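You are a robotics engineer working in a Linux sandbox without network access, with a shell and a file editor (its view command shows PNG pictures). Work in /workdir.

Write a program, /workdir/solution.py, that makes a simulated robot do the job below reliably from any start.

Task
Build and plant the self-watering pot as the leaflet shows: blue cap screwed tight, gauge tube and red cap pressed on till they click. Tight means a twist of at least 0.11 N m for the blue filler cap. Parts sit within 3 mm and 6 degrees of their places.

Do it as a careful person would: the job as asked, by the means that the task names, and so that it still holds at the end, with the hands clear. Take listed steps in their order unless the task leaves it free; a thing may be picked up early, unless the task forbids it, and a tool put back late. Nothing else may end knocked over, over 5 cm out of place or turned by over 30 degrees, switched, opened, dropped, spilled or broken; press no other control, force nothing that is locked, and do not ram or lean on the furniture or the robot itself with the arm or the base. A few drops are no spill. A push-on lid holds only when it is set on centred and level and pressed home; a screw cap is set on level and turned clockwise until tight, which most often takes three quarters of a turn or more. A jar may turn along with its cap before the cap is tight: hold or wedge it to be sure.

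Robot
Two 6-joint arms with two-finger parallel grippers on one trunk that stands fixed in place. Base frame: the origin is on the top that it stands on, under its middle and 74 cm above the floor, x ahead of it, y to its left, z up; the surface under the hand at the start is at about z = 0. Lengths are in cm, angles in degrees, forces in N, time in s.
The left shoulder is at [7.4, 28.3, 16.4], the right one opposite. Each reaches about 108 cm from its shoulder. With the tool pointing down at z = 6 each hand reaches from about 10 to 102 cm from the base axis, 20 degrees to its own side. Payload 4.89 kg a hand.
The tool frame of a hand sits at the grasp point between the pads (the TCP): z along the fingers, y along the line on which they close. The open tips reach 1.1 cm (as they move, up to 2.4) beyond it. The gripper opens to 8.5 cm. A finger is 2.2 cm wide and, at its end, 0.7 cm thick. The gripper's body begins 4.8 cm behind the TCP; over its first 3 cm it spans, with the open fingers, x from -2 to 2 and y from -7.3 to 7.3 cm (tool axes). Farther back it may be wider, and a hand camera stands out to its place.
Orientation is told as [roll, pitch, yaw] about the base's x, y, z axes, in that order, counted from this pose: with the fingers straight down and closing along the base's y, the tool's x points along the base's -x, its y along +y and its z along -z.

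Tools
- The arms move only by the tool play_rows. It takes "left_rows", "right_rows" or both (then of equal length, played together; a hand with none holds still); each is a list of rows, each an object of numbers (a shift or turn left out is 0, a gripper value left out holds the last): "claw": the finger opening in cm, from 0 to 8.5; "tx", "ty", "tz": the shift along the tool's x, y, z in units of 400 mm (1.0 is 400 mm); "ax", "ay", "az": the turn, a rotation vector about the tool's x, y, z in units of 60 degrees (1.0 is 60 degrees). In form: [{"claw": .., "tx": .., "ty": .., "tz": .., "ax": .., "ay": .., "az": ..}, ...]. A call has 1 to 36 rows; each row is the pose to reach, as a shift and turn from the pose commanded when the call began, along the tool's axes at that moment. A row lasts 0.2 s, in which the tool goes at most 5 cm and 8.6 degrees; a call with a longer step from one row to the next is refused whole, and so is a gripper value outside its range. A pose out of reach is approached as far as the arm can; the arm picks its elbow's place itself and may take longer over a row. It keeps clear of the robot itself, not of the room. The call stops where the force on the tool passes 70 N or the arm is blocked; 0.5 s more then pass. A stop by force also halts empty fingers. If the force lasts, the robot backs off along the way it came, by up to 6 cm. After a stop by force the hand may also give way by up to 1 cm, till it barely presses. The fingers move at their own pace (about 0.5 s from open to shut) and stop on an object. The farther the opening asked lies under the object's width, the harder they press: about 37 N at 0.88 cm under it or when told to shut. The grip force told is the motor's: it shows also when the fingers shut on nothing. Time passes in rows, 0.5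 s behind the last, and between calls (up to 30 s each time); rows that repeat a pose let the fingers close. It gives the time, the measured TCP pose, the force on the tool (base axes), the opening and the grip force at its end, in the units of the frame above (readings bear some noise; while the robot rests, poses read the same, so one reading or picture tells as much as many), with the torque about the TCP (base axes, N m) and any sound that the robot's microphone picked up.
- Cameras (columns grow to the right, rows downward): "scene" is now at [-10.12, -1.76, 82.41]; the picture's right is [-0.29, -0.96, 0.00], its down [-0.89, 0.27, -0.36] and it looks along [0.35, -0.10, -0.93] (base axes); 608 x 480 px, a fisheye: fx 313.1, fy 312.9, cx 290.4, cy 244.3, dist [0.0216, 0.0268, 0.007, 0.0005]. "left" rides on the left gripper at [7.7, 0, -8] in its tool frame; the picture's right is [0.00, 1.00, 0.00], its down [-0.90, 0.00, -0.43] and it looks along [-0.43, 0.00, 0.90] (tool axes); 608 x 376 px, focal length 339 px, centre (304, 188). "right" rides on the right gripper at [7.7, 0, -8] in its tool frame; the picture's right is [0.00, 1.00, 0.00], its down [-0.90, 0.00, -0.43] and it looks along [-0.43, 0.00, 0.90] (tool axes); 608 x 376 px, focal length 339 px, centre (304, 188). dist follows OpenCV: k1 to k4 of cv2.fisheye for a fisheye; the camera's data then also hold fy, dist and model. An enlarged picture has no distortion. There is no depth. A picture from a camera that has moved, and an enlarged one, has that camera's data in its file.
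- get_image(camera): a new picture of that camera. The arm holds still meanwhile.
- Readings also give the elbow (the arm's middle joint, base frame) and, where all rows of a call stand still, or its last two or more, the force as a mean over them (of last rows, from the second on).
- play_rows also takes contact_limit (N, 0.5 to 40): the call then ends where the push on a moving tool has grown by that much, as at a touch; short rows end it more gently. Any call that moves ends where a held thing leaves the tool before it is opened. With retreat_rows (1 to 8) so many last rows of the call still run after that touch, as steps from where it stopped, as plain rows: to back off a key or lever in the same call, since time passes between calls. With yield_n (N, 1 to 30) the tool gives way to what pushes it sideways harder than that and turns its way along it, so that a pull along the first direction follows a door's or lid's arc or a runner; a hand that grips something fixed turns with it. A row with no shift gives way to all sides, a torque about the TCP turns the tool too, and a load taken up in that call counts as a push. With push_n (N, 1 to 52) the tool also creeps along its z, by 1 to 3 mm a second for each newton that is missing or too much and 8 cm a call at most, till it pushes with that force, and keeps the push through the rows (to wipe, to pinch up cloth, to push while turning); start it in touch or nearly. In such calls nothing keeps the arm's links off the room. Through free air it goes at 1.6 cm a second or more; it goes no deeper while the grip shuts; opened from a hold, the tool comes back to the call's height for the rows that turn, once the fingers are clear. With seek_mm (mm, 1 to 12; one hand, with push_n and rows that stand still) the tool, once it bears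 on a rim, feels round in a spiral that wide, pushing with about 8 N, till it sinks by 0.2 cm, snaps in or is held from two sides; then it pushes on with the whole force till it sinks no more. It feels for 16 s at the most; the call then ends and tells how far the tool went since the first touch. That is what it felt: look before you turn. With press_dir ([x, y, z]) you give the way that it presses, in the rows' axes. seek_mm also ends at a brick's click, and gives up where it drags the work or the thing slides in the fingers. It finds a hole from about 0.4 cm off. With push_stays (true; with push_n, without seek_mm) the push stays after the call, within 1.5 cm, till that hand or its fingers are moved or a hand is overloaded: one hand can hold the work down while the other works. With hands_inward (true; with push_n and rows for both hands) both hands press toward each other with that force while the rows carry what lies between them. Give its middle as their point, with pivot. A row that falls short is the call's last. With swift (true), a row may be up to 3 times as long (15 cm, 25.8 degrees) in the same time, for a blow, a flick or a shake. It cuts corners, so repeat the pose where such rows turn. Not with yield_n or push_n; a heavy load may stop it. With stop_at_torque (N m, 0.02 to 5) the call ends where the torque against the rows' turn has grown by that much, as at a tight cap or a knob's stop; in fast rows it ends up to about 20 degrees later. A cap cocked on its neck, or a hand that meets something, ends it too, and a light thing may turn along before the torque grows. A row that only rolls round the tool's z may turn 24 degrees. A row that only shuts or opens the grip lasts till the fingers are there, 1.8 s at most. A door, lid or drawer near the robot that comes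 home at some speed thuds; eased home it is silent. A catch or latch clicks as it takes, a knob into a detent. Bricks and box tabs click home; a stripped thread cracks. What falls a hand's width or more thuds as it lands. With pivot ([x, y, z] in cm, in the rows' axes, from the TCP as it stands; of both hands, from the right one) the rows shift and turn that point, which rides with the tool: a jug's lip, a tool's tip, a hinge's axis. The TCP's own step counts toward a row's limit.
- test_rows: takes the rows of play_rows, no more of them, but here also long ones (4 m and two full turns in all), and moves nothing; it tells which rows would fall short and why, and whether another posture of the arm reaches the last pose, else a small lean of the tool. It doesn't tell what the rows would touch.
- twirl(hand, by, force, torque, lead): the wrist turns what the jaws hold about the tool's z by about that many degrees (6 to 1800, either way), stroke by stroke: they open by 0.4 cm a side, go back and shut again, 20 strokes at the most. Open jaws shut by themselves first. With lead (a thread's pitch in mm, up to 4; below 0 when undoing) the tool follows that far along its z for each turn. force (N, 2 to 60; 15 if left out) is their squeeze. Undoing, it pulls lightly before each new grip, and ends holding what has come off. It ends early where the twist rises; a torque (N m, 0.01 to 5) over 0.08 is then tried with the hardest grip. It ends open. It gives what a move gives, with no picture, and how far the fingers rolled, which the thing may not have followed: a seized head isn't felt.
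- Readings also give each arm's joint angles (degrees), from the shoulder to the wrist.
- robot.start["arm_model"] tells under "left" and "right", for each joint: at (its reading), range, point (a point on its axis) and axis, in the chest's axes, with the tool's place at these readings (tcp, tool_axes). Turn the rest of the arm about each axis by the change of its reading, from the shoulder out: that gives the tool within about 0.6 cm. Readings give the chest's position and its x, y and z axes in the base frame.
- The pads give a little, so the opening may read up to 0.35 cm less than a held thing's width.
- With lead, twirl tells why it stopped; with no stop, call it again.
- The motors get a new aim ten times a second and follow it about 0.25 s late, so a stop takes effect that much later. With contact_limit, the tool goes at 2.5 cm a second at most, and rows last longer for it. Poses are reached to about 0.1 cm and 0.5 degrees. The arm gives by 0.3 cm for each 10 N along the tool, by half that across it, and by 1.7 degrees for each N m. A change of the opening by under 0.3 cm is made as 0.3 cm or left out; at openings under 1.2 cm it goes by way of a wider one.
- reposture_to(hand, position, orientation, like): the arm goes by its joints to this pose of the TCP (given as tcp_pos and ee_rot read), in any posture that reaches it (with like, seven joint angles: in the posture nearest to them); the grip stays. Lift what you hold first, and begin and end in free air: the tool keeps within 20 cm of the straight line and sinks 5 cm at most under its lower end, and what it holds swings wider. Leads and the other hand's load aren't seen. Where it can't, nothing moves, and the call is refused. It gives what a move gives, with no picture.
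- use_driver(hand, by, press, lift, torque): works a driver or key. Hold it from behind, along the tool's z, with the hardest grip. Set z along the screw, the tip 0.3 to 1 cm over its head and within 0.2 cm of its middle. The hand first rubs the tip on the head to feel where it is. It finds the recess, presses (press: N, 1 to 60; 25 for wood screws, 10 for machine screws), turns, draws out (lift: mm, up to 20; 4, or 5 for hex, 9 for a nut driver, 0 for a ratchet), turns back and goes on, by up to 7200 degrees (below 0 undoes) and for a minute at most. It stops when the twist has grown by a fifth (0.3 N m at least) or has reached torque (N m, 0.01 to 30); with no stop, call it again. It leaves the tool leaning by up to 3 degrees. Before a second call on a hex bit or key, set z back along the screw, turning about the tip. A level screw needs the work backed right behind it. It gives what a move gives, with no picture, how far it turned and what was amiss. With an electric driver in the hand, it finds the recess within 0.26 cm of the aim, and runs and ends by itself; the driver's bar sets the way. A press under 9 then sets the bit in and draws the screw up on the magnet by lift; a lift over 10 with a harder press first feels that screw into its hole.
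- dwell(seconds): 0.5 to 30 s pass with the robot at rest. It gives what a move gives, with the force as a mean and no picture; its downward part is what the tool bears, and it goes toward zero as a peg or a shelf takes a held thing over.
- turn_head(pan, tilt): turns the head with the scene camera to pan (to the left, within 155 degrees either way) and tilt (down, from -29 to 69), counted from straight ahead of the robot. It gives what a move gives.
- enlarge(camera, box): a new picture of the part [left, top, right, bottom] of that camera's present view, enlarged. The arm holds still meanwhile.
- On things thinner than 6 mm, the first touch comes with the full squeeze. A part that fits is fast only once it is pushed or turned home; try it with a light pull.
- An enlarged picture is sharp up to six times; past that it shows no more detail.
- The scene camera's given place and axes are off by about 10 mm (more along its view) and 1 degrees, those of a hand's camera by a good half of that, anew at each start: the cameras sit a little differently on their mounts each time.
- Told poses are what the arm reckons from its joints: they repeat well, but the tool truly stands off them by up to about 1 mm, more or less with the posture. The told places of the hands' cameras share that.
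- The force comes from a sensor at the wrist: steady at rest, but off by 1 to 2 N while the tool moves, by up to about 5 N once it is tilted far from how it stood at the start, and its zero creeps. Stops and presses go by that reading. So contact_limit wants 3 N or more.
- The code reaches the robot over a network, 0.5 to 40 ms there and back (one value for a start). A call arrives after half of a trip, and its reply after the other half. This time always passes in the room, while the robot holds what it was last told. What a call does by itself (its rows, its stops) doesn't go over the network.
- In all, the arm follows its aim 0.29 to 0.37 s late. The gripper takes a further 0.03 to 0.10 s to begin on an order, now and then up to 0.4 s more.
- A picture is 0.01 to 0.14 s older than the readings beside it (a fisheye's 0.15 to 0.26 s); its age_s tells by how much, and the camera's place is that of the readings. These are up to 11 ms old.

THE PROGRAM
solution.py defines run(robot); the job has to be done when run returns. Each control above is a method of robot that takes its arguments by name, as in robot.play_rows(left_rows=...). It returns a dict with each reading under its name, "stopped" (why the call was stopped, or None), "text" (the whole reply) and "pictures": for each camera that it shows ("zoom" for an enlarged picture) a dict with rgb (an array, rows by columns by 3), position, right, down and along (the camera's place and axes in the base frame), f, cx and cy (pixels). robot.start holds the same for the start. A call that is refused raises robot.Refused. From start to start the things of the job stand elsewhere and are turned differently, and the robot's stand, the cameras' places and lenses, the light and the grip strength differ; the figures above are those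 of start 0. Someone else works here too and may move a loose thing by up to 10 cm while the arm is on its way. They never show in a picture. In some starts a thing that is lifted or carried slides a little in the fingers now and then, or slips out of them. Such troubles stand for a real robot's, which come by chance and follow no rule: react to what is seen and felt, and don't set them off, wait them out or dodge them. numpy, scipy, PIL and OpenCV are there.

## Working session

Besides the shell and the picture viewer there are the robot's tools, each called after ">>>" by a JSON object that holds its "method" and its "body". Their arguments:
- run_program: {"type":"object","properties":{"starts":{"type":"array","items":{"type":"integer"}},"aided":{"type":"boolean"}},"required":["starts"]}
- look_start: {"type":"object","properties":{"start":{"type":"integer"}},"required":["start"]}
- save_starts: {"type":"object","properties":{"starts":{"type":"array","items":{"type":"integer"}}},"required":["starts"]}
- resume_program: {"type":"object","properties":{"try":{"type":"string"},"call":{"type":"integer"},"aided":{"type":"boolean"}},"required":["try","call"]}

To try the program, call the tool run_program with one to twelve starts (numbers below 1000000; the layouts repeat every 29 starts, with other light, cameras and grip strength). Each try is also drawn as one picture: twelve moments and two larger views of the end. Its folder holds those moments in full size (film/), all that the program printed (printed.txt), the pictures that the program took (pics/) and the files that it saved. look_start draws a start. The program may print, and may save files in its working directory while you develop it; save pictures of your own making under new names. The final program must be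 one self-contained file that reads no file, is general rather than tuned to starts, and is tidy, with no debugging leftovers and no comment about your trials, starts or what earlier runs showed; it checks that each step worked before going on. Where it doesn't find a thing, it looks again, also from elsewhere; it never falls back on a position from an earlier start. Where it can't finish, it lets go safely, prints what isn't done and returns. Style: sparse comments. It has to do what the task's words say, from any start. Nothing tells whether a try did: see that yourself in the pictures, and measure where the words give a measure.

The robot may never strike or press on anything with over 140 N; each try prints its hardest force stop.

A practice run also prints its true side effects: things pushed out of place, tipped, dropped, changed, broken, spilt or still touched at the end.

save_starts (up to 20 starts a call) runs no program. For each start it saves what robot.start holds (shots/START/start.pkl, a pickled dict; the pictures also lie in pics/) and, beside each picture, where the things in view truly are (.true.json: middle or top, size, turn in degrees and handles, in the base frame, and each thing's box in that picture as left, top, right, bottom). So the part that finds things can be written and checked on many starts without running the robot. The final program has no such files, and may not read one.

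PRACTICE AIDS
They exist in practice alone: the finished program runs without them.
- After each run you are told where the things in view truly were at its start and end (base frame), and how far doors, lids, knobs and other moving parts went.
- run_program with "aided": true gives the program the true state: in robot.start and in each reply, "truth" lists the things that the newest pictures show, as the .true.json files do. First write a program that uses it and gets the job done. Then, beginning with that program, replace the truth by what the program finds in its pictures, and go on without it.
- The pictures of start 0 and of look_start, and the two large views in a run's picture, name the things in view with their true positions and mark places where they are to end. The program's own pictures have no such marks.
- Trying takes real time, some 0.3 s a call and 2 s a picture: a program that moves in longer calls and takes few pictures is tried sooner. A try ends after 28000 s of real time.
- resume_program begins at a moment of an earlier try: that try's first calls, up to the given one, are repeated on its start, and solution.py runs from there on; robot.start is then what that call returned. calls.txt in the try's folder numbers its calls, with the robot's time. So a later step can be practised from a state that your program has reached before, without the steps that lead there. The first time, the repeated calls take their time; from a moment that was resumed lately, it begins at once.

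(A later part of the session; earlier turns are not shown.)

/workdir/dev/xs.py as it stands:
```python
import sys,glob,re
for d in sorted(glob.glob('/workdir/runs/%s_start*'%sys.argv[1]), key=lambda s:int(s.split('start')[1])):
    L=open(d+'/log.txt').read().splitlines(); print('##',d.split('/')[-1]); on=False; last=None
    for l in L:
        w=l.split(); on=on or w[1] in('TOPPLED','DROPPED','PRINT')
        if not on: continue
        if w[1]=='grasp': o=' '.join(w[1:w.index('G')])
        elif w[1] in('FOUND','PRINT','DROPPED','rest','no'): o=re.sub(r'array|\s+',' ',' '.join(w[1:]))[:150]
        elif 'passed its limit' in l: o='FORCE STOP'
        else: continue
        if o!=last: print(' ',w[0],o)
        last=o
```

>>> {"method": "run_program", "body": {"starts": [50001,51002,53003,55004,55005,40006,41007,43008,44009,45010,47011,48012], "aided": true}}

```text
start 50001: the program ran to its end; ended at 201 s after 136 calls; force stops 0; side effects: none; picture: runs/029_start50001/film.png
truly, at the start (base frame, cm): pot tank middle [28.7, -0.1, 2.8], turned 73.0 degrees; yellow float middle [28.0, 32.0, 4.2], turned -90.0 degrees; grey deck middle [41.7, 34.2, 2.1], turned -170.0 degrees; green strainer middle [33.3, -16.4, 2.1], turned 65.0 degrees; black inner pot middle [41.0, -21.0, 2.6], turned -90.0 degrees; baby alocasia middle [40.3, -31.0, 4.5], turned -90.0 degrees; blue filler cap middle [24.7, -33.5, 1.6], turned -31.0 degrees; clear gauge tube middle [28.0, 25.5, 2.9], turned -90.0 degrees; red gauge cap middle [27.5, -39.8, 0.7], turned -168.0 degrees; blue planter tray middle [35.0, 32.0, 0.8], turned -90.0 degrees; self-watering pot leaflet middle [60.5, 3.0, 13.3], turned -90.0 degrees; teal planter tray middle [35.0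, -26.0, 0.8], turned -90.0 degrees; tube plug middle [54.3, -57.0, 0.7], turned 90.0 degrees; tube plug middle [54.3, -58.9, 0.7], turned 90.0 degrees; tube plug middle [54.3, -60.8, 0.7], turned 90.0 degrees
truly, at the end (base frame, cm): pot tank middle [28.7, -0.1, 2.8], turned 73.0 degrees; clay wick middle [27.6, -3.9, 2.2], turned -16.0 degrees; yellow float middle [28.0, 32.0, 4.2], turned -90.0 degrees; grey deck middle [41.7, 34.2, 2.1], turned -170.0 degrees; green strainer middle [33.3, -16.4, 2.1], turned 65.0 degrees; black inner pot middle [41.0, -21.0, 2.6], turned -90.0 degrees; baby alocasia middle [40.3, -31.0, 4.5], turned -90.0 degrees; blue filler cap middle [24.7, -33.5, 1.6], turned -31.0 degrees; clear gauge tube middle [28.0, 25.5, 2.9], turned -90.0 degrees; red gauge cap middle [27.5, -39.8, 0.7], turned -168.0 degrees
wick: slipped
OK

start 51002: the program ran to its end; ended at 246 s after 158 calls; force stops 0; side effects: none; picture: runs/029_start51002/film.png
truly, at the start (base frame, cm): pot tank middle [39.7, 0.2, 2.8], turned 131.0 degrees; yellow float middle [28.0, 32.0, 4.2], turned -90.0 degrees; grey deck middle [39.9, 29.0, 2.1], turned 41.0 degrees; green strainer middle [30.6, -32.9, 2.1], turned 98.0 degrees; black inner pot middle [40.3, -21.1, 2.6], turned -92.0 degrees; baby alocasia middle [39.2, -31.1, 4.5], turned -92.0 degrees; blue filler cap middle [26.9, -8.7, 1.2], turned 103.0 degrees; clear gauge tube middle [28.0, 25.5, 2.9], turned -90.0 degrees; red gauge cap middle [26.2, -25.0, 1.1], turned 9.0 degrees; self-watering pot leaflet middle [60.5, 3.0, 13.3], turned -90.0 degrees; teal planter tray middle [34.1, -25.9, 0.8], turned -92.0 degrees; blue planter tray middle [35.0, 32.0, 0.8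], turned -90.0 degrees
truly, at the end (base frame, cm): pot tank middle [39.7, 0.2, 2.8], turned 131.0 degrees; clay wick middle [42.3, -2.9, 2.2], turned -79.0 degrees; yellow float middle [36.3, -0.1, 4.6], turned 166.0 degrees; grey deck middle [39.9, 29.0, 2.1], turned 41.0 degrees; green strainer middle [30.6, -32.9, 2.1], turned 98.0 degrees; black inner pot middle [40.3, -21.1, 2.6], turned -92.0 degrees; baby alocasia middle [39.2, -31.1, 4.5], turned -92.0 degrees; blue filler cap middle [26.9, -8.7, 1.2], turned 103.0 degrees; clear gauge tube middle [28.0, 25.5, 2.9], turned -90.0 degrees; red gauge cap middle [26.2, -25.0, 1.1], turned 9.0 degrees
float: slipped
OK

start 53003: the program ran to its end; ended at 404 s after 301 calls; force stops 0; side effects: none; picture: runs/029_start53003/film.png
truly, at the start (base frame, cm): pot tank middle [39.7, 0.2, 2.8], turned 131.0 degrees; grey deck middle [39.9, 29.0, 2.1], turned 41.0 degrees; green strainer middle [30.6, -32.9, 2.1], turned 98.0 degrees; black inner pot middle [40.3, -21.1, 2.6], turned -92.0 degrees; baby alocasia middle [39.2, -31.1, 4.5], turned -92.0 degrees; blue filler cap middle [26.9, -8.7, 1.2], turned 103.0 degrees; clear gauge tube middle [28.0, 25.5, 2.9], turned -90.0 degrees; red gauge cap middle [26.2, -25.0, 1.1], turned 9.0 degrees; self-watering pot leaflet middle [60.5, 3.0, 13.3], turned -90.0 degrees; teal planter tray middle [34.1, -25.9, 0.8], turned -92.0 degrees; blue planter tray middle [35.0, 32.0, 0.8], turned -90.0 degrees
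truly, at the end (base frame, cm): pot tank middle [39.7, 0.2, 2.8], turned 131.0 degrees; clay wick middle [42.4, -2.8, 2.2], turned -94.0 degrees; yellow float middle [36.3, -0.1, 4.6], turned -143.0 degrees; grey deck middle [39.7, 0.2, 5.5], turned 131.0 degrees; green strainer middle [37.8, 5.5, 5.6], turned 101.0 degrees; black inner pot middle [40.3, -21.1, 2.6], turned -92.0 degrees; baby alocasia middle [39.2, -31.1, 4.5], turned -92.0 degrees; blue filler cap middle [26.9, -8.7, 1.2], turned 103.0 degrees; red gauge cap middle [26.2, -25.0, 1.1], turned 9.0 degrees
strainer: slipped
strainer: the strainer is not where it was
OK

start 55004: the program ran to its end; ended at 881 s after 551 calls; force stops 0; side effects: none; picture: runs/029_start55004/film.png
truly, at the start (base frame, cm): pot tank middle [39.7, 0.2, 2.8], turned 131.0 degrees; yellow float middle [28.0, 32.0, 4.2], turned -90.0 degrees; grey deck middle [39.9, 29.0, 2.1], turned 41.0 degrees; green strainer middle [30.6, -32.9, 2.1], turned 98.0 degrees; black inner pot middle [40.3, -21.1, 2.6], turned -92.0 degrees; baby alocasia middle [39.2, -31.1, 4.5], turned -92.0 degrees; blue filler cap middle [26.9, -8.7, 1.2], turned 103.0 degrees; clear gauge tube middle [28.0, 25.5, 2.9], turned -90.0 degrees; red gauge cap middle [26.2, -25.0, 1.1], turned 9.0 degrees; self-watering pot leaflet middle [60.5, 3.0, 13.3], turned -90.0 degrees; blue planter tray middle [35.0, 32.0, 0.8], turned -90.0 degrees; teal planter tray middle [34.1, -25.9, 0.8], turned -92.0 degrees; tube plug middle [54.3, -57.0, 0.7], turned 90.0 degrees; tube plug middle [54.3, -58.9, 0.7], turned 90.0 degrees
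truly, at the end (base frame, cm): pot tank middle [39.7, 0.2, 2.8], turned 131.0 degrees; clay wick middle [42.4, -2.8, 2.2], turned -79.0 degrees; yellow float middle [36.3, -0.2, 4.6], turned -160.0 degrees; grey deck middle [39.7, 0.2, 5.5], turned 131.0 degrees; black inner pot middle [40.3, -21.1, 2.6], turned -92.0 degrees; baby alocasia middle [39.2, -31.1, 4.5], turned -92.0 degrees; blue filler cap middle [37.8, 5.5, 6.4], turned 85.0 degrees; clear gauge tube middle [36.3, -0.1, 7.6], turned -139.0 degrees; red gauge cap middle [26.2, -25.0, 1.1], turned 9.0 degrees
gauge tube: slipped
OK

start 55005: the program ran to its end; ended at 921 s after 601 calls; force stops 10, the hardest at 102 N; side effects: none; picture: runs/029_start55005/film.png
truly, at the start (base frame, cm): pot tank middle [27.3, 7.8, 2.8], turned 149.0 degrees; yellow float middle [23.0, 32.0, 4.2], turned -90.0 degrees; grey deck middle [33.2, 35.4, 1.9], turned -178.0 degrees; green strainer middle [20.3, -44.3, 1.7], turned -177.0 degrees; black inner pot middle [36.0, -21.0, 2.6], turned -90.0 degrees; baby alocasia middle [35.3, -31.0, 4.5], turned -90.0 degrees; blue filler cap middle [20.8, -31.8, 1.6], turned 88.0 degrees; clear gauge tube middle [23.0, 25.5, 2.9], turned -90.0 degrees; red gauge cap middle [29.7, -42.1, 0.7], turned -143.0 degrees; teal planter tray middle [30.0, -26.0, 0.8], turned -90.0 degrees; self-watering pot leaflet middle [55.8, 4.5, 13.3], turned -91.0 degrees; tube plug middle [49.3, -57.0, 0.7], turned 90.0 degrees
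truly, at the end (base frame, cm): pot tank middle [27.3, 7.8, 2.8], turned 148.0 degrees; clay wick middle [30.7, 5.7, 2.2], turned -137.0 degrees; yellow float middle [24.1, 6.4, 4.6], turned -133.0 degrees; grey deck middle [27.3, 7.8, 5.5], turned 148.0 degrees; black inner pot middle [36.0, -21.0, 2.6], turned -90.0 degrees; baby alocasia middle [35.3, -31.0, 4.5], turned -90.0 degrees; blue filler cap middle [24.0, 12.3, 6.4], turned -122.0 degrees; clear gauge tube middle [22.1, 23.2, 2.2], turned 31.0 degrees; red gauge cap middle [29.7, -42.1, 0.7], turned -143.0 degrees
gauge tube: slipped
gauge tube: the gauge tube was not found
gauge tube: the right hand did not get there (stopped in row 2 (right hand): the force on the tool passed its limit at 102 N (the readings are from after the stop); the commanded pose is now the measured one)
gauge tube: the right hand did not get there (stopped in row 3 (right hand): the force on the tool passed its limit at 70 N (the readings are from after the stop); the commanded pose is now the measured one)
gauge tube: the right hand did not get there (stopped in row 3 (right hand): the force on the tool passed its limit at 70 N (the readings are from after the stop); the commanded pose is now the measured one)
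gauge tube: the right hand did not get there (stopped in row 2 (right hand): the force on the tool passed its limit at 70 N (the readings are from after the stop); the commanded pose is now the measured one)
gauge tube: the right hand did not get there (stopped in row 4 (right hand): the force on the tool passed its limit at 70 N (the readings are from after the stop); the commanded pose is now the measured one)
gauge tube: the right hand did not get there (stopped in row 4 (right hand): the force on the tool passed its limit at 70 N (the readings are from after the stop); the commanded pose is now the measured one)
gauge tube: the right hand did not get there (stopped in row 5 (right hand): the force on the tool passed its limit at 70 N (the readings are from after the stop); the commanded pose is now the measured one)
gauge tube: the right hand did not get there (stopped in row 4 (right hand): the force on the tool passed its limit at 70 N (the readings are from after the stop); the commanded pose is now the measured one)
gauge tube: the right hand did not get there (stopped in row 4 (right hand): the force on the tool passed its limit at 70 N (the readings are from after the stop); the commanded pose is now the measured one)
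gauge tube: the right hand did not get there (stopped in row 4 (right hand): the force on the tool passed its limit at 70 N (the readings are from after the stop); the commanded pose is now the measured one)
FAILED the gauge tube would not go on

start 40006: the program ran to its end; ended at 533 s after 301 calls; force stops 0; side effects: none; picture: runs/029_start40006/film.png
truly, at the start (base frame, cm): pot tank middle [38.6, -1.4, 2.8], turned 120.0 degrees; grey deck middle [38.0, 23.0, 2.2], turned 107.0 degrees; green strainer middle [30.2, -16.1, 2.1], turned -80.0 degrees; black inner pot middle [41.0, -21.0, 2.6], turned -90.0 degrees; baby alocasia middle [40.3, -31.0, 4.5], turned -90.0 degrees; blue filler cap middle [25.8, -8.6, 1.2], turned 130.0 degrees; red gauge cap middle [31.0, -30.9, 1.1], turned -108.0 degrees; self-watering pot leaflet middle [60.8, 0.6, 13.3], turned -90.0 degrees; teal planter tray middle [35.0, -26.0, 0.8], turned -90.0 degrees; blue planter tray middle [35.0, 32.0, 0.8], turned -90.0 degrees
truly, at the end (base frame, cm): pot tank middle [38.6, -1.4, 2.8], turned 120.0 degrees; clay wick middle [40.7, -4.8, 2.2], turned -73.0 degrees; yellow float middle [28.0, 32.0, 4.2], turned -90.0 degrees; grey deck middle [38.0, 23.0, 2.2], turned 107.0 degrees; green strainer middle [30.2, -16.1, 2.1], turned -80.0 degrees; black inner pot middle [41.0, -21.0, 2.6], turned -90.0 degrees; baby alocasia middle [40.3, -31.0, 4.5], turned -90.0 degrees; blue filler cap middle [25.8, -8.6, 1.2], turned 130.0 degrees; clear gauge tube middle [28.0, 25.5, 2.9], turned -90.0 degrees; red gauge cap middle [31.0, -30.9, 1.1], turned -108.0 degrees
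wick: slipped
OK

start 41007: the program ran to its end; ended at 694 s after 315 calls; force stops 0; side effects: none; picture: runs/029_start41007/film.png
truly, at the start (base frame, cm): pot tank middle [29.4, -0.6, 2.8], turned -120.0 degrees; yellow float middle [23.0, 32.0, 4.2], turned -90.0 degrees; grey deck middle [34.9, 24.9, 2.1], turned 40.0 degrees; black inner pot middle [36.0, -21.0, 2.6], turned -90.0 degrees; baby alocasia middle [35.3, -31.0, 4.5], turned -90.0 degrees; blue filler cap middle [20.2, -42.9, 1.2], turned -124.0 degrees; clear gauge tube middle [23.0, 25.5, 2.9], turned -90.0 degrees; red gauge cap middle [29.9, -22.9, 1.1], turned 128.0 degrees; self-watering pot leaflet middle [55.5, 3.0, 13.3], turned -90.0 degrees; teal planter tray middle [30.0, -26.0, 0.8], turned -90.0 degrees; blue planter tray middle [30.0, 32.0, 0.8], turned -90.0 degrees; tube plug middle [49.3, -57.0, 0.7], turned 90.0 degrees
truly, at the end (base frame, cm): pot tank middle [29.4, -0.6, 2.8], turned -120.0 degrees; clay wick middle [31.4, 2.9, 2.2], turned -151.0 degrees; yellow float middle [30.1, -6.2, 3.7], turned -126.0 degrees; grey deck middle [34.9, 24.9, 2.1], turned 40.0 degrees; green strainer middle [28.5, -39.4, 1.7], turned -143.0 degrees; black inner pot middle [36.0, -21.0, 2.6], turned -90.0 degrees; baby alocasia middle [35.3, -31.0, 4.5], turned -90.0 degrees; blue filler cap middle [20.2, -42.9, 1.2], turned -124.0 degrees; clear gauge tube middle [23.0, 25.5, 2.9], turned -90.0 degrees; red gauge cap middle [29.9, -22.9, 1.1], turned 128.0 degrees
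float: slipped
float: no way to grip the float
float: no way to grip the float
float: no way to grip the float
FAILED the float would not go on

start 43008: the program ran to its end; ended at 622 s after 392 calls; force stops 0; side effects: none; picture: runs/029_start43008/film.png
truly, at the start (base frame, cm): pot tank middle [29.4, -0.6, 2.8], turned -120.0 degrees; yellow float middle [23.0, 32.0, 4.2], turned -90.0 degrees; grey deck middle [34.9, 24.9, 2.1], turned 40.0 degrees; green strainer middle [28.5, -39.4, 1.7], turned -143.0 degrees; black inner pot middle [36.0, -21.0, 2.6], turned -90.0 degrees; baby alocasia middle [35.3, -31.0, 4.5], turned -90.0 degrees; blue filler cap middle [20.2, -42.9, 1.2], turned -124.0 degrees; clear gauge tube middle [23.0, 25.5, 2.9], turned -90.0 degrees; red gauge cap middle [29.9, -22.9, 1.1], turned 128.0 degrees; self-watering pot leaflet middle [55.5, 3.0, 13.3], turned -90.0 degrees; teal planter tray middle [30.0, -26.0, 0.8], turned -90.0 degrees; blue planter tray middle [30.0, 32.0, 0.8], turned -90.0 degrees
truly, at the end (base frame, cm): pot tank middle [29.4, -0.6, 2.8], turned -120.0 degrees; clay wick middle [31.4, 2.9, 2.2], turned -150.0 degrees; yellow float middle [30.8, -3.7, 4.6], turned -117.0 degrees; grey deck middle [29.3, -0.5, 5.5], turned -120.0 degrees; green strainer middle [25.0, -4.0, 5.6], turned -42.0 degrees; black inner pot middle [36.0, -21.0, 2.6], turned -90.0 degrees; baby alocasia middle [35.3, -31.0, 4.5], turned -90.0 degrees; blue filler cap middle [20.2, -42.9, 1.2], turned -124.0 degrees; clear gauge tube middle [23.0, 25.5, 2.9], turned -90.0 degrees; red gauge cap middle [29.9, -22.9, 1.1], turned 128.0 degrees
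strainer: slipped
OK

start 44009: the program ran to its end; ended at 484 s after 317 calls; force stops 0; side effects: none; picture: runs/029_start44009/film.png
truly, at the start (base frame, cm): pot tank middle [29.8, 0.4, 2.8], turned 7.0 degrees; grey deck middle [47.5, 34.4, 2.2], turned -58.0 degrees; green strainer middle [34.3, -16.4, 2.1], turned 81.0 degrees; black inner pot middle [41.0, -21.0, 2.6], turned -90.0 degrees; baby alocasia middle [40.3, -31.0, 4.5], turned -90.0 degrees; blue filler cap middle [29.6, -44.8, 1.2], turned 14.0 degrees; red gauge cap middle [26.3, -10.4, 0.7], turned 21.0 degrees; self-watering pot leaflet middle [60.5, 3.0, 13.3], turned -90.0 degrees; teal planter tray middle [35.0, -26.0, 0.8], turned -90.0 degrees; blue planter tray middle [35.0, 32.0, 0.8], turned -90.0 degrees
truly, at the end (base frame, cm): pot tank middle [29.9, 0.4, 2.8], turned 8.0 degrees; clay wick middle [26.0, -0.1, 2.2], turned -172.0 degrees; grey deck middle [30.0, 0.5, 5.5], turned 8.0 degrees; black inner pot middle [41.0, -21.0, 2.6], turned -90.0 degrees; baby alocasia middle [40.3, -31.0, 4.5], turned -90.0 degrees; blue filler cap middle [35.4, -0.8, 6.4], turned -20.0 degrees; red gauge cap middle [26.3, -10.4, 0.7], turned 21.0 degrees
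blue cap: slipped
OK

start 45010: the program ran to its end; ended at 644 s after 380 calls; force stops 0; side effects: none; picture: runs/029_start45010/film.png
truly, at the start (base frame, cm): pot tank middle [38.1, -2.2, 2.8], turned -95.0 degrees; yellow float middle [28.0, 32.0, 4.2], turned -90.0 degrees; grey deck middle [40.3, 26.2, 2.1], turned -40.0 degrees; green strainer middle [26.1, -9.7, 1.7], turned -32.0 degrees; black inner pot middle [41.0, -21.0, 2.6], turned -90.0 degrees; baby alocasia middle [40.3, -31.0, 4.5], turned -90.0 degrees; blue filler cap middle [27.6, -24.6, 1.6], turned -105.0 degrees; clear gauge tube middle [28.0, 25.5, 2.9], turned -90.0 degrees; red gauge cap middle [32.8, -45.0, 0.7], turned 83.0 degrees; teal planter tray middle [35.0, -26.0, 0.8], turned -90.0 degrees; self-watering pot leaflet middle [60.5, 3.0, 13.3], turned -90.0 degrees; blue planter tray middle [35.0, 32.0, 0.8], turned -90.0 degrees
truly, at the end (base frame, cm): pot tank middle [38.1, -2.2, 2.8], turned -95.0 degrees; clay wick middle [38.5, 1.8, 2.2], turned -155.0 degrees; yellow float middle [40.7, -4.3, 4.6], turned -130.0 degrees; grey deck middle [38.2, -2.1, 5.5], turned -95.0 degrees; black inner pot middle [41.0, -21.0, 2.6], turned -90.0 degrees; baby alocasia middle [40.3, -31.0, 4.5], turned -90.0 degrees; blue filler cap middle [35.8, -7.1, 6.4], turned -137.0 degrees; clear gauge tube middle [40.8, -4.4, 7.6], turned -120.0 degrees; red gauge cap middle [32.8, -45.0, 0.7], turned 83.0 degrees
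gauge tube: slipped
OK

start 47011: the program ran to its end; ended at 731 s after 448 calls; force stops 0; side effects: none; picture: runs/029_start47011/film.png
truly, at the start (base frame, cm): pot tank middle [38.1, -2.2, 2.8], turned -95.0 degrees; grey deck middle [40.3, 26.2, 2.1], turned -40.0 degrees; green strainer middle [26.1, -9.7, 1.7], turned -32.0 degrees; black inner pot middle [41.0, -21.0, 2.6], turned -90.0 degrees; baby alocasia middle [40.3, -31.0, 4.5], turned -90.0 degrees; blue filler cap middle [27.6, -24.6, 1.6], turned -105.0 degrees; clear gauge tube middle [28.0, 25.5, 2.9], turned -90.0 degrees; red gauge cap middle [32.8, -45.0, 0.7], turned 83.0 degrees; self-watering pot leaflet middle [60.5, 3.0, 13.3], turned -90.0 degrees; teal planter tray middle [35.0, -26.0, 0.8], turned -90.0 degrees; blue planter tray middle [35.0, 32.0, 0.8], turned -90.0 degrees; tube plug middle [54.3, -57.0, 0.7], turned 90.0 degrees
truly, at the end (base frame, cm): pot tank middle [38.1, -2.1, 2.8], turned -95.0 degrees; clay wick middle [38.5, 1.9, 2.2], turned -155.0 degrees; yellow float middle [40.8, -4.4, 4.6], turned -150.0 degrees; grey deck middle [38.2, -2.1, 5.5], turned -95.0 degrees; black inner pot middle [38.6, 1.9, 5.3], turned -16.0 degrees; baby alocasia middle [40.3, -31.0, 4.5], turned -90.0 degrees; blue filler cap middle [35.8, -7.1, 6.4], turned -93.0 degrees; clear gauge tube middle [40.8, -4.4, 7.6], turned -96.0 degrees; red gauge cap middle [40.8, -4.4, 10.0], turned 102.0 degrees
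inner pot: slipped
inner pot: the inner pot is not where it was
OK

start 48012: the program ran to its end; ended at 1763 s after 975 calls; force stops 0; side effects: none; picture: runs/029_start48012/film.png
truly, at the start (base frame, cm): pot tank middle [24.7, 0.4, 2.8], turned 96.0 degrees; yellow float middle [22.7, 30.6, 4.2], turned -89.0 degrees; grey deck middle [42.6, 33.4, 2.2], turned 177.0 degrees; black inner pot middle [36.0, -21.0, 2.6], turned -90.0 degrees; baby alocasia middle [35.3, -31.0, 4.5], turned -90.0 degrees; blue filler cap middle [28.2, -15.3, 1.6], turned -137.0 degrees; clear gauge tube middle [22.8, 24.1, 2.9], turned -89.0 degrees; red gauge cap middle [29.9, -25.1, 1.1], turned 9.0 degrees; self-watering pot leaflet middle [56.4, 3.5, 13.3], turned -91.0 degrees; tube plug middle [49.3, -57.0, 0.7], turned 90.0 degrees; tube plug middle [49.3, -58.9, 0.7], turned 90.0 degrees; tube plug middle [49.3, -60.8, 0.7], turned 90.0 degrees; tube plug middle [49.3, -62.7, 0.7], turned 90.0 degrees; tube plug middle [49.3, -64.6, 0.7], turned 90.0 degrees; teal planter tray middle [30.0, -26.0, 0.8], turned -90.0 degrees; tube plug middle [49.3, -66.5, 0.7], turned 90.0 degrees
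truly, at the end (base frame, cm): pot tank middle [24.7, 0.5, 2.8], turned 96.0 degrees; yellow float middle [21.6, 2.1, 4.6], turned -87.0 degrees; grey deck middle [24.7, 0.5, 5.5], turned 96.0 degrees; black inner pot middle [25.2, -3.5, 5.3], turned -20.0 degrees; baby alocasia middle [24.9, -3.6, 7.7], turned 108.0 degrees; blue filler cap middle [26.1, 5.9, 6.4], turned 171.0 degrees; clear gauge tube middle [21.7, 2.2, 7.6], turned -112.0 degrees; red gauge cap middle [21.7, 2.2, 10.0], turned 15.0 degrees
plant: slipped
plant: no way to grip the plant
plant: no way to grip the plant
plant: no way to grip the plant
FAILED the plant would not go on
```

```bash
cd /workdir && sed -i "s/on or w\[1\] in('TOPPLED','DROPPED','PRINT')/on or w[1] in('TOPPLED','DROPPED','PRINT','SPILLED')/" dev/xs.py && python3 dev/xs.py 029 | cut -c1-170; grep -n -B5 -A3 "passed its limit" runs/029_start55005/log.txt | cut -c1-250 | head -40
```

```text
## 029_start40006
  112.2 PRINT wick: slipped
  336.3 FOUND wick ( ([40.6 , -5.76, 3.26]), 168) TRUE [40.4, -5.5, 3.1] yaw -75.0 tilt 0 z [1.7, 4.5]
  336.3 grasp wick right Clearing 168>90 lean 45 yaw 45 twist 6 room 0.18
  397.2 no grasp right wick
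  404.6 no grasp left wick
  407.6 grasp wick right Clearing 90>90 lean 18 yaw -30 twist -31 room 0.48
  453.3 grasp wick right Clearing 90>0 lean 50 yaw 120 twist 75 room 0.12
  491.8 grasp wick right Seat 0>0 lean 0 yaw 15 twist 6 room 1.00
  522.7 rest wick 0.02
  526.7 PRINT OK
## 029_start41007
  147.5 PRINT float: slipped
  204.6 FOUND float ( ([30.06, -6.27, 3.59]), 62) TRUE [30.1, -6.2, 3.7] yaw -126.0 tilt 58 z [0.9, 6.5]
  204.6 no grasp left float
  238.8 no grasp right float
  270.1 no grasp left float
  294.3 no grasp right float
  294.3 PRINT float: no way to grip the float
  368.1 FOUND float ( ([30.06, -6.23, 3.69]), 59) TRUE [30.1, -6.2, 3.7] yaw -126.0 tilt 58 z [0.9, 6.5]
  368.1 no grasp right float
  393.5 no grasp left float
  424.8 no grasp right float
  447.3 no grasp left float
  447.3 PRINT float: no way to grip the float
  602.1 FOUND float ( ([30.1 , -6.17, 3.43]), 60) TRUE [30.1, -6.2, 3.7] yaw -126.0 tilt 58 z [0.9, 6.5]
  602.1 no grasp left float
  637.1 no grasp right float
  668.4 no grasp left float
  692.5 no grasp right float
  692.5 PRINT float: no way to grip the float
  692.5 PRINT FAILED the float would not go on
## 029_start43008
  247.1 PRINT strainer: slipped
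  573.9 FOUND strainer ( ([24.76, -4.24, 7.89]), 13) TRUE [24.3, -4.2, 8.0] yaw -66.0 tilt 0 z [6.3, 9.6]
  573.9 grasp strainer right Seat 13>0 lean 13 yaw 50 twist -0 room 1.00
  611.2 rest strainer 0.06
  615.2 PRINT OK
## 029_start44009
  276.6 PRINT blue cap: slipped
  294.8 FOUND blue cap ( ([30.21, -1.04, 6.6 ]), 89) TRUE [30.2, -1.0, 6.6] yaw -23.0 tilt 90 z [4.9, 8.3]
  294.8 grasp blue cap right Clearing 89>0 lean 35 yaw 63 twist 39 room 0.37
  331.3 grasp blue cap right Seat 0>0 lean 8 yaw -76 twist -85 room 1.00
  369.4 rest blue cap 0.98
  477.3 PRINT OK
## 029_start45010
  420.9 PRINT gauge tube: slipped
  596.0 FOUND gauge tube ( ([41.31, -5.03, 7.78]), 19) TRUE [41.3, -5.0, 7.8] yaw -121.0 tilt 19 z [5.1, 10.6]
  596.0 grasp gauge tube left Seat 19>0 lean 19 yaw -50 twist -9 room 0.98
  631.5 rest gauge tube 0.21
  638.4 PRINT OK
## 029_start47011
  536.6 PRINT inner pot: slipped
  561.8 FOUND inner pot ( ([40.64, 1.08, 7.64]), 82) TRUE [38.2, 2.0, 6.9] yaw -53.0 tilt 29 z [3.2, 10.7]
  561.8 grasp inner pot right Clearing 82>0 lean 34 yaw -5 twist -33 room 0.37
  578.7 PRINT inner pot: the inner pot is not where it was
  686.8 FOUND inner pot ( ([38.29, 2.02, 6.98]), 29) TRUE [38.2, 2.0, 6.9] yaw -53.0 tilt 29 z [3.2, 10.7]
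  686.8 grasp inner pot right Seat 29>0 lean 29 yaw 50 twist -2 room 1.00
  720.2 rest inner pot -0.02
  724.2 PRINT OK
## 029_start48012
  643.1 PRINT plant: slipped
  1041.3 FOUND plant ( ([25.71, -0.78, 2.54]), 98) TRUE [24.9, -3.6, 7.7] yaw 108.0 tilt 0 z [3.6, 11.8]
  1041.3 no grasp right plant
  1047.4 no grasp left plant
  1052.4 no grasp right plant
  1056.5 no grasp left plant
  1056.5 PRINT plant: no way to grip the plant
  1398.1 FOUND plant ( ([25.61, -1.12, 2.87]), 80) TRUE [24.9, -3.6, 7.7] yaw 108.0 tilt 0 z [3.6, 11.8]
  1398.1 no grasp right plant
  1404.5 no grasp left plant
  1409.7 no grasp right plant
  1413.7 no grasp left plant
  1413.7 PRINT plant: no way to grip the plant
  1745.0 FOUND plant ( ([25.72, -0.99, 2.7 ]), 81) TRUE [24.9, -3.6, 7.7] yaw 108.0 tilt 0 z [3.6, 11.8]
  1745.0 no grasp right plant
  1751.5 no grasp left plant
  1757.2 no grasp right plant
  1761.3 no grasp left plant
  1761.3 PRINT plant: no way to grip the plant
  1761.3 PRINT FAILED the plant would not go on
## 029_start50001
  106.4 PRINT wick: slipped
  119.2 FOUND wick ( ([30.94, 41.03, 1.05]), 88) TRUE [31.0, 41.0, 0.9] yaw -32.0 tilt 90 z [0.2, 1.6]
  119.2 grasp wick left Clearing 88>0 lean 56 yaw 58 twist 13 room 0.43
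  155.7 grasp wick left Seat 0>0 lean 0 yaw -15 twist -6 room 1.00
  190.0 rest wick 0.00
  193.9 PRINT OK
## 029_start51002
  144.7 PRINT float: slipped
  156.6 FOUND float ( ([28.82, 29.25, 2.32]), 81) TRUE [28.8, 29.3, 2.9] yaw -104.0 tilt 71 z [0.7, 5.0]
  156.6 grasp float left Clearing 81>0 lean 37 yaw 95 twist 107 room 0.83
  201.6 grasp float left Seat 0>0 lean 0 yaw 15 twist -4 room 1.00
  236.6 rest float -0.10
  240.5 PRINT OK
## 029_start53003
  237.4 PRINT strainer: slipped
  253.0 FOUND strainer ( ([ 29.88, -32.26, 2.09]), 0) TRUE [29.9, -32.3, 2.1] yaw 96.0 tilt 0 z [0.4, 3.7]
  253.0 grasp strainer right Seat 0>0 lean 0 yaw -15 twist -6 room 1.00
  257.1 PRINT strainer: the strainer is not where it was
  271.5 FOUND strainer ( ([ 33.75, -25.56, 1.37]), 81) TRUE [33.7, -25.5, 1.4] yaw 141.0 tilt 81 z [-0.4, 3.1]
  271.5 no grasp right strainer
  276.1 no grasp left strainer
  279.2 grasp strainer right Clearing 81>83 lean 17 yaw 59 twist 42 room 0.49
  319.9 grasp strainer right Clearing 83>0 lean 43 yaw -30 twist -73 room 0.97
  357.0 grasp strainer right Seat 0>0 lean 0 yaw 15 twist 5 room 1.00
  393.8 rest strainer -0.01
  397.7 PRINT OK
## 029_start55004
  430.8 PRINT gauge tube: slipped
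  808.1 FOUND gauge tube ( ([27.68, 26.25, 3.26]), 0) TRUE [27.6, 26.4, 4.1] yaw -84.0 tilt 0 z [1.6, 6.6]
  812.3 grasp gauge tube left Seat 0>0 lean 0 yaw -0 twist 6 room 1.00
  857.8 rest gauge tube 0.17
  876.1 PRINT OK
## 029_start55005
  434.5 PRINT gauge tube: slipped
  782.1 FOUND gauge tube None TRUE [22.1, 23.2, 2.2] yaw 31.0 tilt 113 z [0.1, 4.2]
  782.1 PRINT gauge tube: the gauge tube was not found
  885.9 FORCE STOP
  885.9 FOUND gauge tube None TRUE [22.1, 23.2, 2.2] yaw 31.0 tilt 113 z [0.1, 4.2]
  885.9 PRINT gauge tube: the right hand did not get there (stopped in row 2 (right hand): the force on the tool passed its limit at 102 N (the readings are f
  889.3 FORCE STOP
  889.3 FOUND gauge tube None TRUE [22.1, 23.2, 2.2] yaw 31.0 tilt 113 z [0.1, 4.2]
  889.3 PRINT gauge tube: the right hand did not get there (stopped in row 3 (right hand): the force on the tool passed its limit at 70 N (the readings are fr
  892.7 FORCE STOP
  892.7 FOUND gauge tube None TRUE [22.1, 23.2, 2.2] yaw 31.0 tilt 113 z [0.1, 4.2]
  892.7 PRINT gauge tube: the right hand did not get there (stopped in row 3 (right hand): the force on the tool passed its limit at 70 N (the readings are fr
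  896.0 FORCE STOP
  896.0 FOUND gauge tube None TRUE [22.1, 23.2, 2.2] yaw 31.0 tilt 113 z [0.1, 4.2]
  896.0 PRINT gauge tube: the right hand did not get there (stopped in row 2 (right hand): the force on the tool passed its limit at 70 N (the readings are fr
  899.8 FORCE STOP
  899.8 FOUND gauge tube None TRUE [22.1, 23.2, 2.2] yaw 31.0 tilt 113 z [0.1, 4.2]
  899.8 PRINT gauge tube: the right hand did not get there (stopped in row 4 (right hand): the force on the tool passed its limit at 70 N (the readings are fr
  903.4 FORCE STOP
  903.4 FOUND gauge tube None TRUE [22.1, 23.2, 2.2] yaw 31.0 tilt 113 z [0.1, 4.2]
  903.4 PRINT gauge tube: the right hand did not get there (stopped in row 4 (right hand): the force on the tool passed its limit at 70 N (the readings are fr
  907.1 FORCE STOP
  907.1 FOUND gauge tube None TRUE [22.1, 23.2, 2.2] yaw 31.0 tilt 113 z [0.1, 4.2]
  907.1 PRINT gauge tube: the right hand did not get there (stopped in row 5 (right hand): the force on the tool passed its limit at 70 N (the readings are fr
  910.8 FORCE STOP
  910.8 FOUND gauge tube None TRUE [22.1, 23.2, 2.2] yaw 31.0 tilt 113 z [0.1, 4.2]
  910.8 PRINT gauge tube: the right hand did not get there (stopped in row 4 (right hand): the force on the tool passed its limit at 70 N (the readings are fr
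  914.5 FORCE STOP
  914.5 FOUND gauge tube None TRUE [22.1, 23.2, 2.2] yaw 31.0 tilt 113 z [0.1, 4.2]
  914.5 PRINT gauge tube: the right hand did not get there (stopped in row 4 (right hand): the force on the tool passed its limit at 70 N (the readings are fr
  918.2 FORCE STOP
  918.2 FOUND gauge tube None TRUE [22.1, 23.2, 2.2] yaw 31.0 tilt 113 z [0.1, 4.2]
  918.2 PRINT gauge tube: the right hand did not get there (stopped in row 4 (right hand): the force on the tool passed its limit at 70 N (the readings are fr
  918.2 PRINT FAILED the gauge tube would not go on
424- 847.6 #366 sightings1 TUBE q0.20 p1.00 n364 at [ 10.21 -56.23   5.3 ] d [-0.09  0.13  0.32] r [-0.   0.7 -0.1] t160
425- 847.6 #367 sightings1 TUBE q0.43 p1.00 n406 at [ 11.   -61.24   3.13] d [-0.01  0.04 -0.1 ] r [ 5.  -1.3 -0.8] t115
426- 847.6 #368 sightings1 TUBE q0.45 p1.00 n406 at [  8.66 -61.08   3.32] d [0.05 0.08 0.08] r [5.8 2.1 1.4] t114
427- 847.6 #369 sightings1 TUBE q0.46 p1.00 n403 at [  8.21 -56.75   1.05] d [-0.27  0.2   0.25] r [6.3 2.5 1.6] t66
428- 881.5 #370 sightings2 TUBE q0.24 p1.00 n460 at [ 29.35 -42.39   5.73] d [-0.2  -0.01  0.37] r [1.1 2.8 0.1] t7
429: 885.9   r play_rows {} tcp [ 25.32 -67.16  20.54] F [-2.5  1.8 -0.8] M [-0.2  -0.31  0.14] w 7.88 stopped in row 2 (right hand): the force on the tool passed its limit at 102 N (the readings are from after th stops so far: 1, the hardest at 102 
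430- 885.9 FOUND gauge tube None TRUE [22.1, 23.2, 2.2] yaw 31.0 tilt 113 z [0.1, 4.2]
431: 885.9 PRINT gauge tube: the right hand did not get there (stopped in row 2 (right hand): the force on the tool passed its limit at 102 N (the readings are from after the stop); the commanded pose is now the measured one)
432- 888.3   r play_rows {} tcp [ 25.35 -67.09  24.33] F [ 0.6 10.6 -4.3] M [-0.27 -0.12  0.36] w 7.72  stops so far: 1, the hardest at 102 N
433: 889.3   r play_rows {} tcp [ 26.48 -66.98  23.94] F [-2.6  1.6  0.2] M [-0.18 -0.33  0.1 ] w 8.0 stopped in row 3 (right hand): the force on the tool passed its limit at 70 N (the readings are from after the stops so far: 2, the hardest at 102 N
434- 889.3 FOUND gauge tube None TRUE [22.1, 23.2, 2.2] yaw 31.0 tilt 113 z [0.1, 4.2]
435: 889.3 PRINT gauge tube: the right hand did not get there (stopped in row 3 (right hand): the force on the tool passed its limit at 70 N (the readings are from after the stop); the commanded pose is now the measured one)
436- 891.7   r play_rows {} tcp [ 26.52 -66.95  27.88] F [-2.2  3.3 -0.2] M [-0.26 -0.32  0.18] w 8.0  stops so far: 2, the hardest at 102 N
437: 892.7   r play_rows {} tcp [ 27.66 -66.8   26.6 ] F [-3.5  4.4  1.2] M [-0.35 -0.48  0.16] w 8.47 stopped in row 3 (right hand): the force on the tool passed its limit at 70 N (the readings are from after the stops so far: 3, the hardest at 102 
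438- 892.7 FOUND gauge tube None TRUE [22.1, 23.2, 2.2] yaw 31.0 tilt 113 z [0.1, 4.2]
439: 892.7 PRINT gauge tube: the right hand did not get there (stopped in row 3 (right hand): the force on the tool passed its limit at 70 N (the readings are from after the stop); the commanded pose is now the measured one)
440- 895.1   r play_rows {} tcp [ 27.59 -66.81  30.44] F [-1.   6.1 -3.2] M [-0.24 -0.09  0.3 ] w 8.45  stops so far: 3, the hardest at 102 N
441: 896.0   r play_rows {} tcp [ 28.04 -66.83  29.76] F [-3.   4.   0.8] M [-0.35 -0.36  0.14] w 8.47 stopped in row 2 (right hand): the force on the tool passed its limit at 70 N (the readings are from after the stops so far: 4, the hardest at 102 
442- 896.0 FOUND gauge tube None TRUE [22.1, 23.2, 2.2] yaw 31.0 tilt 113 z [0.1, 4.2]
443: 896.0 PRINT gauge tube: the right hand did not get there (stopped in row 2 (right hand): the force on the tool passed its limit at 70 N (the readings are from after the stop); the commanded pose is now the measured one)
444- 898.6   r play_rows {} tcp [ 28.07 -66.8   33.74] F [-2.5  1.9  0.3] M [-0.22 -0.36  0.12] w 8.47  stops so far: 4, the hardest at 102 N
445: 899.8   r play_rows {} tcp [ 28.87 -66.8   31.15] F [-2.3  2.4  1.3] M [-0.21 -0.38  0.13] w 8.47 stopped in row 4 (right hand): the force on the tool passed its limit at 70 N (the readings are from after the stops so far: 5, the hardest at 102 
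446- 899.8 FOUND gauge tube None TRUE [22.1, 23.2, 2.2] yaw 31.0 tilt 113 z [0.1, 4.2]
447: 899.8 PRINT gauge tube: the right hand did not get there (stopped in row 4 (right hand): the force on the tool passed its limit at 70 N (the readings are from after the stop); the commanded pose is now the measured one)
448- 902.2   r play_rows {} tcp [ 28.81 -66.79  35.15] F [-1.8  2.8 -0.5] M [-0.25 -0.24  0.14] w 8.47  stops so far: 5, the hardest at 102 N
449: 903.4   r play_rows {} tcp [ 29.45 -66.81  32.47] F [-1.8  1.4  0.4] M [-0.15 -0.27  0.09] w 8.47 stopped in row 4 (right hand): the force on the tool passed its limit at 70 N (the readings are from after the stops so far: 6, the hardest at 102 
450- 903.4 FOUND gauge tube None TRUE [22.1, 23.2, 2.2] yaw 31.0 tilt 113 z [0.1, 4.2]
451: 903.4 PRINT gauge tube: the right hand did not get there (stopped in row 4 (right hand): the force on the tool passed its limit at 70 N (the readings are from after the stop); the commanded pose is now the measured one)
452- 905.8   r play_rows {} tcp [ 29.51 -66.79  36.5 ] F [-2.   1.6 -0.5] M [-0.19 -0.24  0.09] w 8.47  stops so far: 6, the hardest at 102 N
453: 907.1   r play_rows {} tcp [ 30.79 -66.81  31.72] F [-2.6  4.3  0.5] M [-0.36 -0.36  0.22] w 8.47 stopped in row 5 (right hand): the force on the tool passed its limit at 70 N (the readings are from after the stops so far: 7, the hardest at 102 
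454- 907.1 FOUND gauge tube None TRUE [22.1, 23.2, 2.2] yaw 31.0 tilt 113 z [0.1, 4.2]
455: 907.1 PRINT gauge tube: the right hand did not get there (stopped in row 5 (right hand): the force on the tool passed its limit at 70 N (the readings are from after the stop); the commanded pose is now the measured one)
456- 909.5   r play_rows {} tcp [ 30.75 -66.75  35.71] F [-2.   2.7 -0.1] M [-0.24 -0.26  0.14] w 8.47  stops so far: 7, the hardest at 102 N
457: 910.8   r play_rows {} tcp [ 31.8 -66.8  31.9] F [-2.   1.6  0. ] M [-0.13 -0.27  0.09] w 8.47 stopped in row 4 (right hand): the force on the tool passed its limit at 70 N (the readings are from after the stops so far: 8, the hardest at 102 N
458- 910.8 FOUND gauge tube None TRUE [22.1, 23.2, 2.2] yaw 31.0 tilt 113 z [0.1, 4.2]
459: 910.8 PRINT gauge tube: the right hand did not get there (stopped in row 4 (right hand): the force on the tool passed its limit at 70 N (the readings are from after the stop); the commanded pose is now the measured one)
460- 913.2   r play_rows {} tcp [ 31.78 -66.81  35.87] F [-1.4  4.4 -1.7] M [-0.22 -0.16  0.21] w 8.45  stops so far: 8, the hardest at 102 N
461: 914.5   r play_rows {} tcp [ 32.5  -66.84  33.42] F [-2.   2.4  0.2] M [-0.22 -0.31  0.15] w 8.47 stopped in row 4 (right hand): the force on the tool passed its limit at 70 N (the readings are from after the stops so far: 9, the hardest at 102 
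462- 914.5 FOUND gauge tube None TRUE [22.1, 23.2, 2.2] yaw 31.0 tilt 113 z [0.1, 4.2]
463: 914.5 PRINT gauge tube: the right hand did not get there (stopped in row 4 (right hand): the force on the tool passed its limit at 70 N (the readings are from after the stop); the commanded pose is now the measured one)
```

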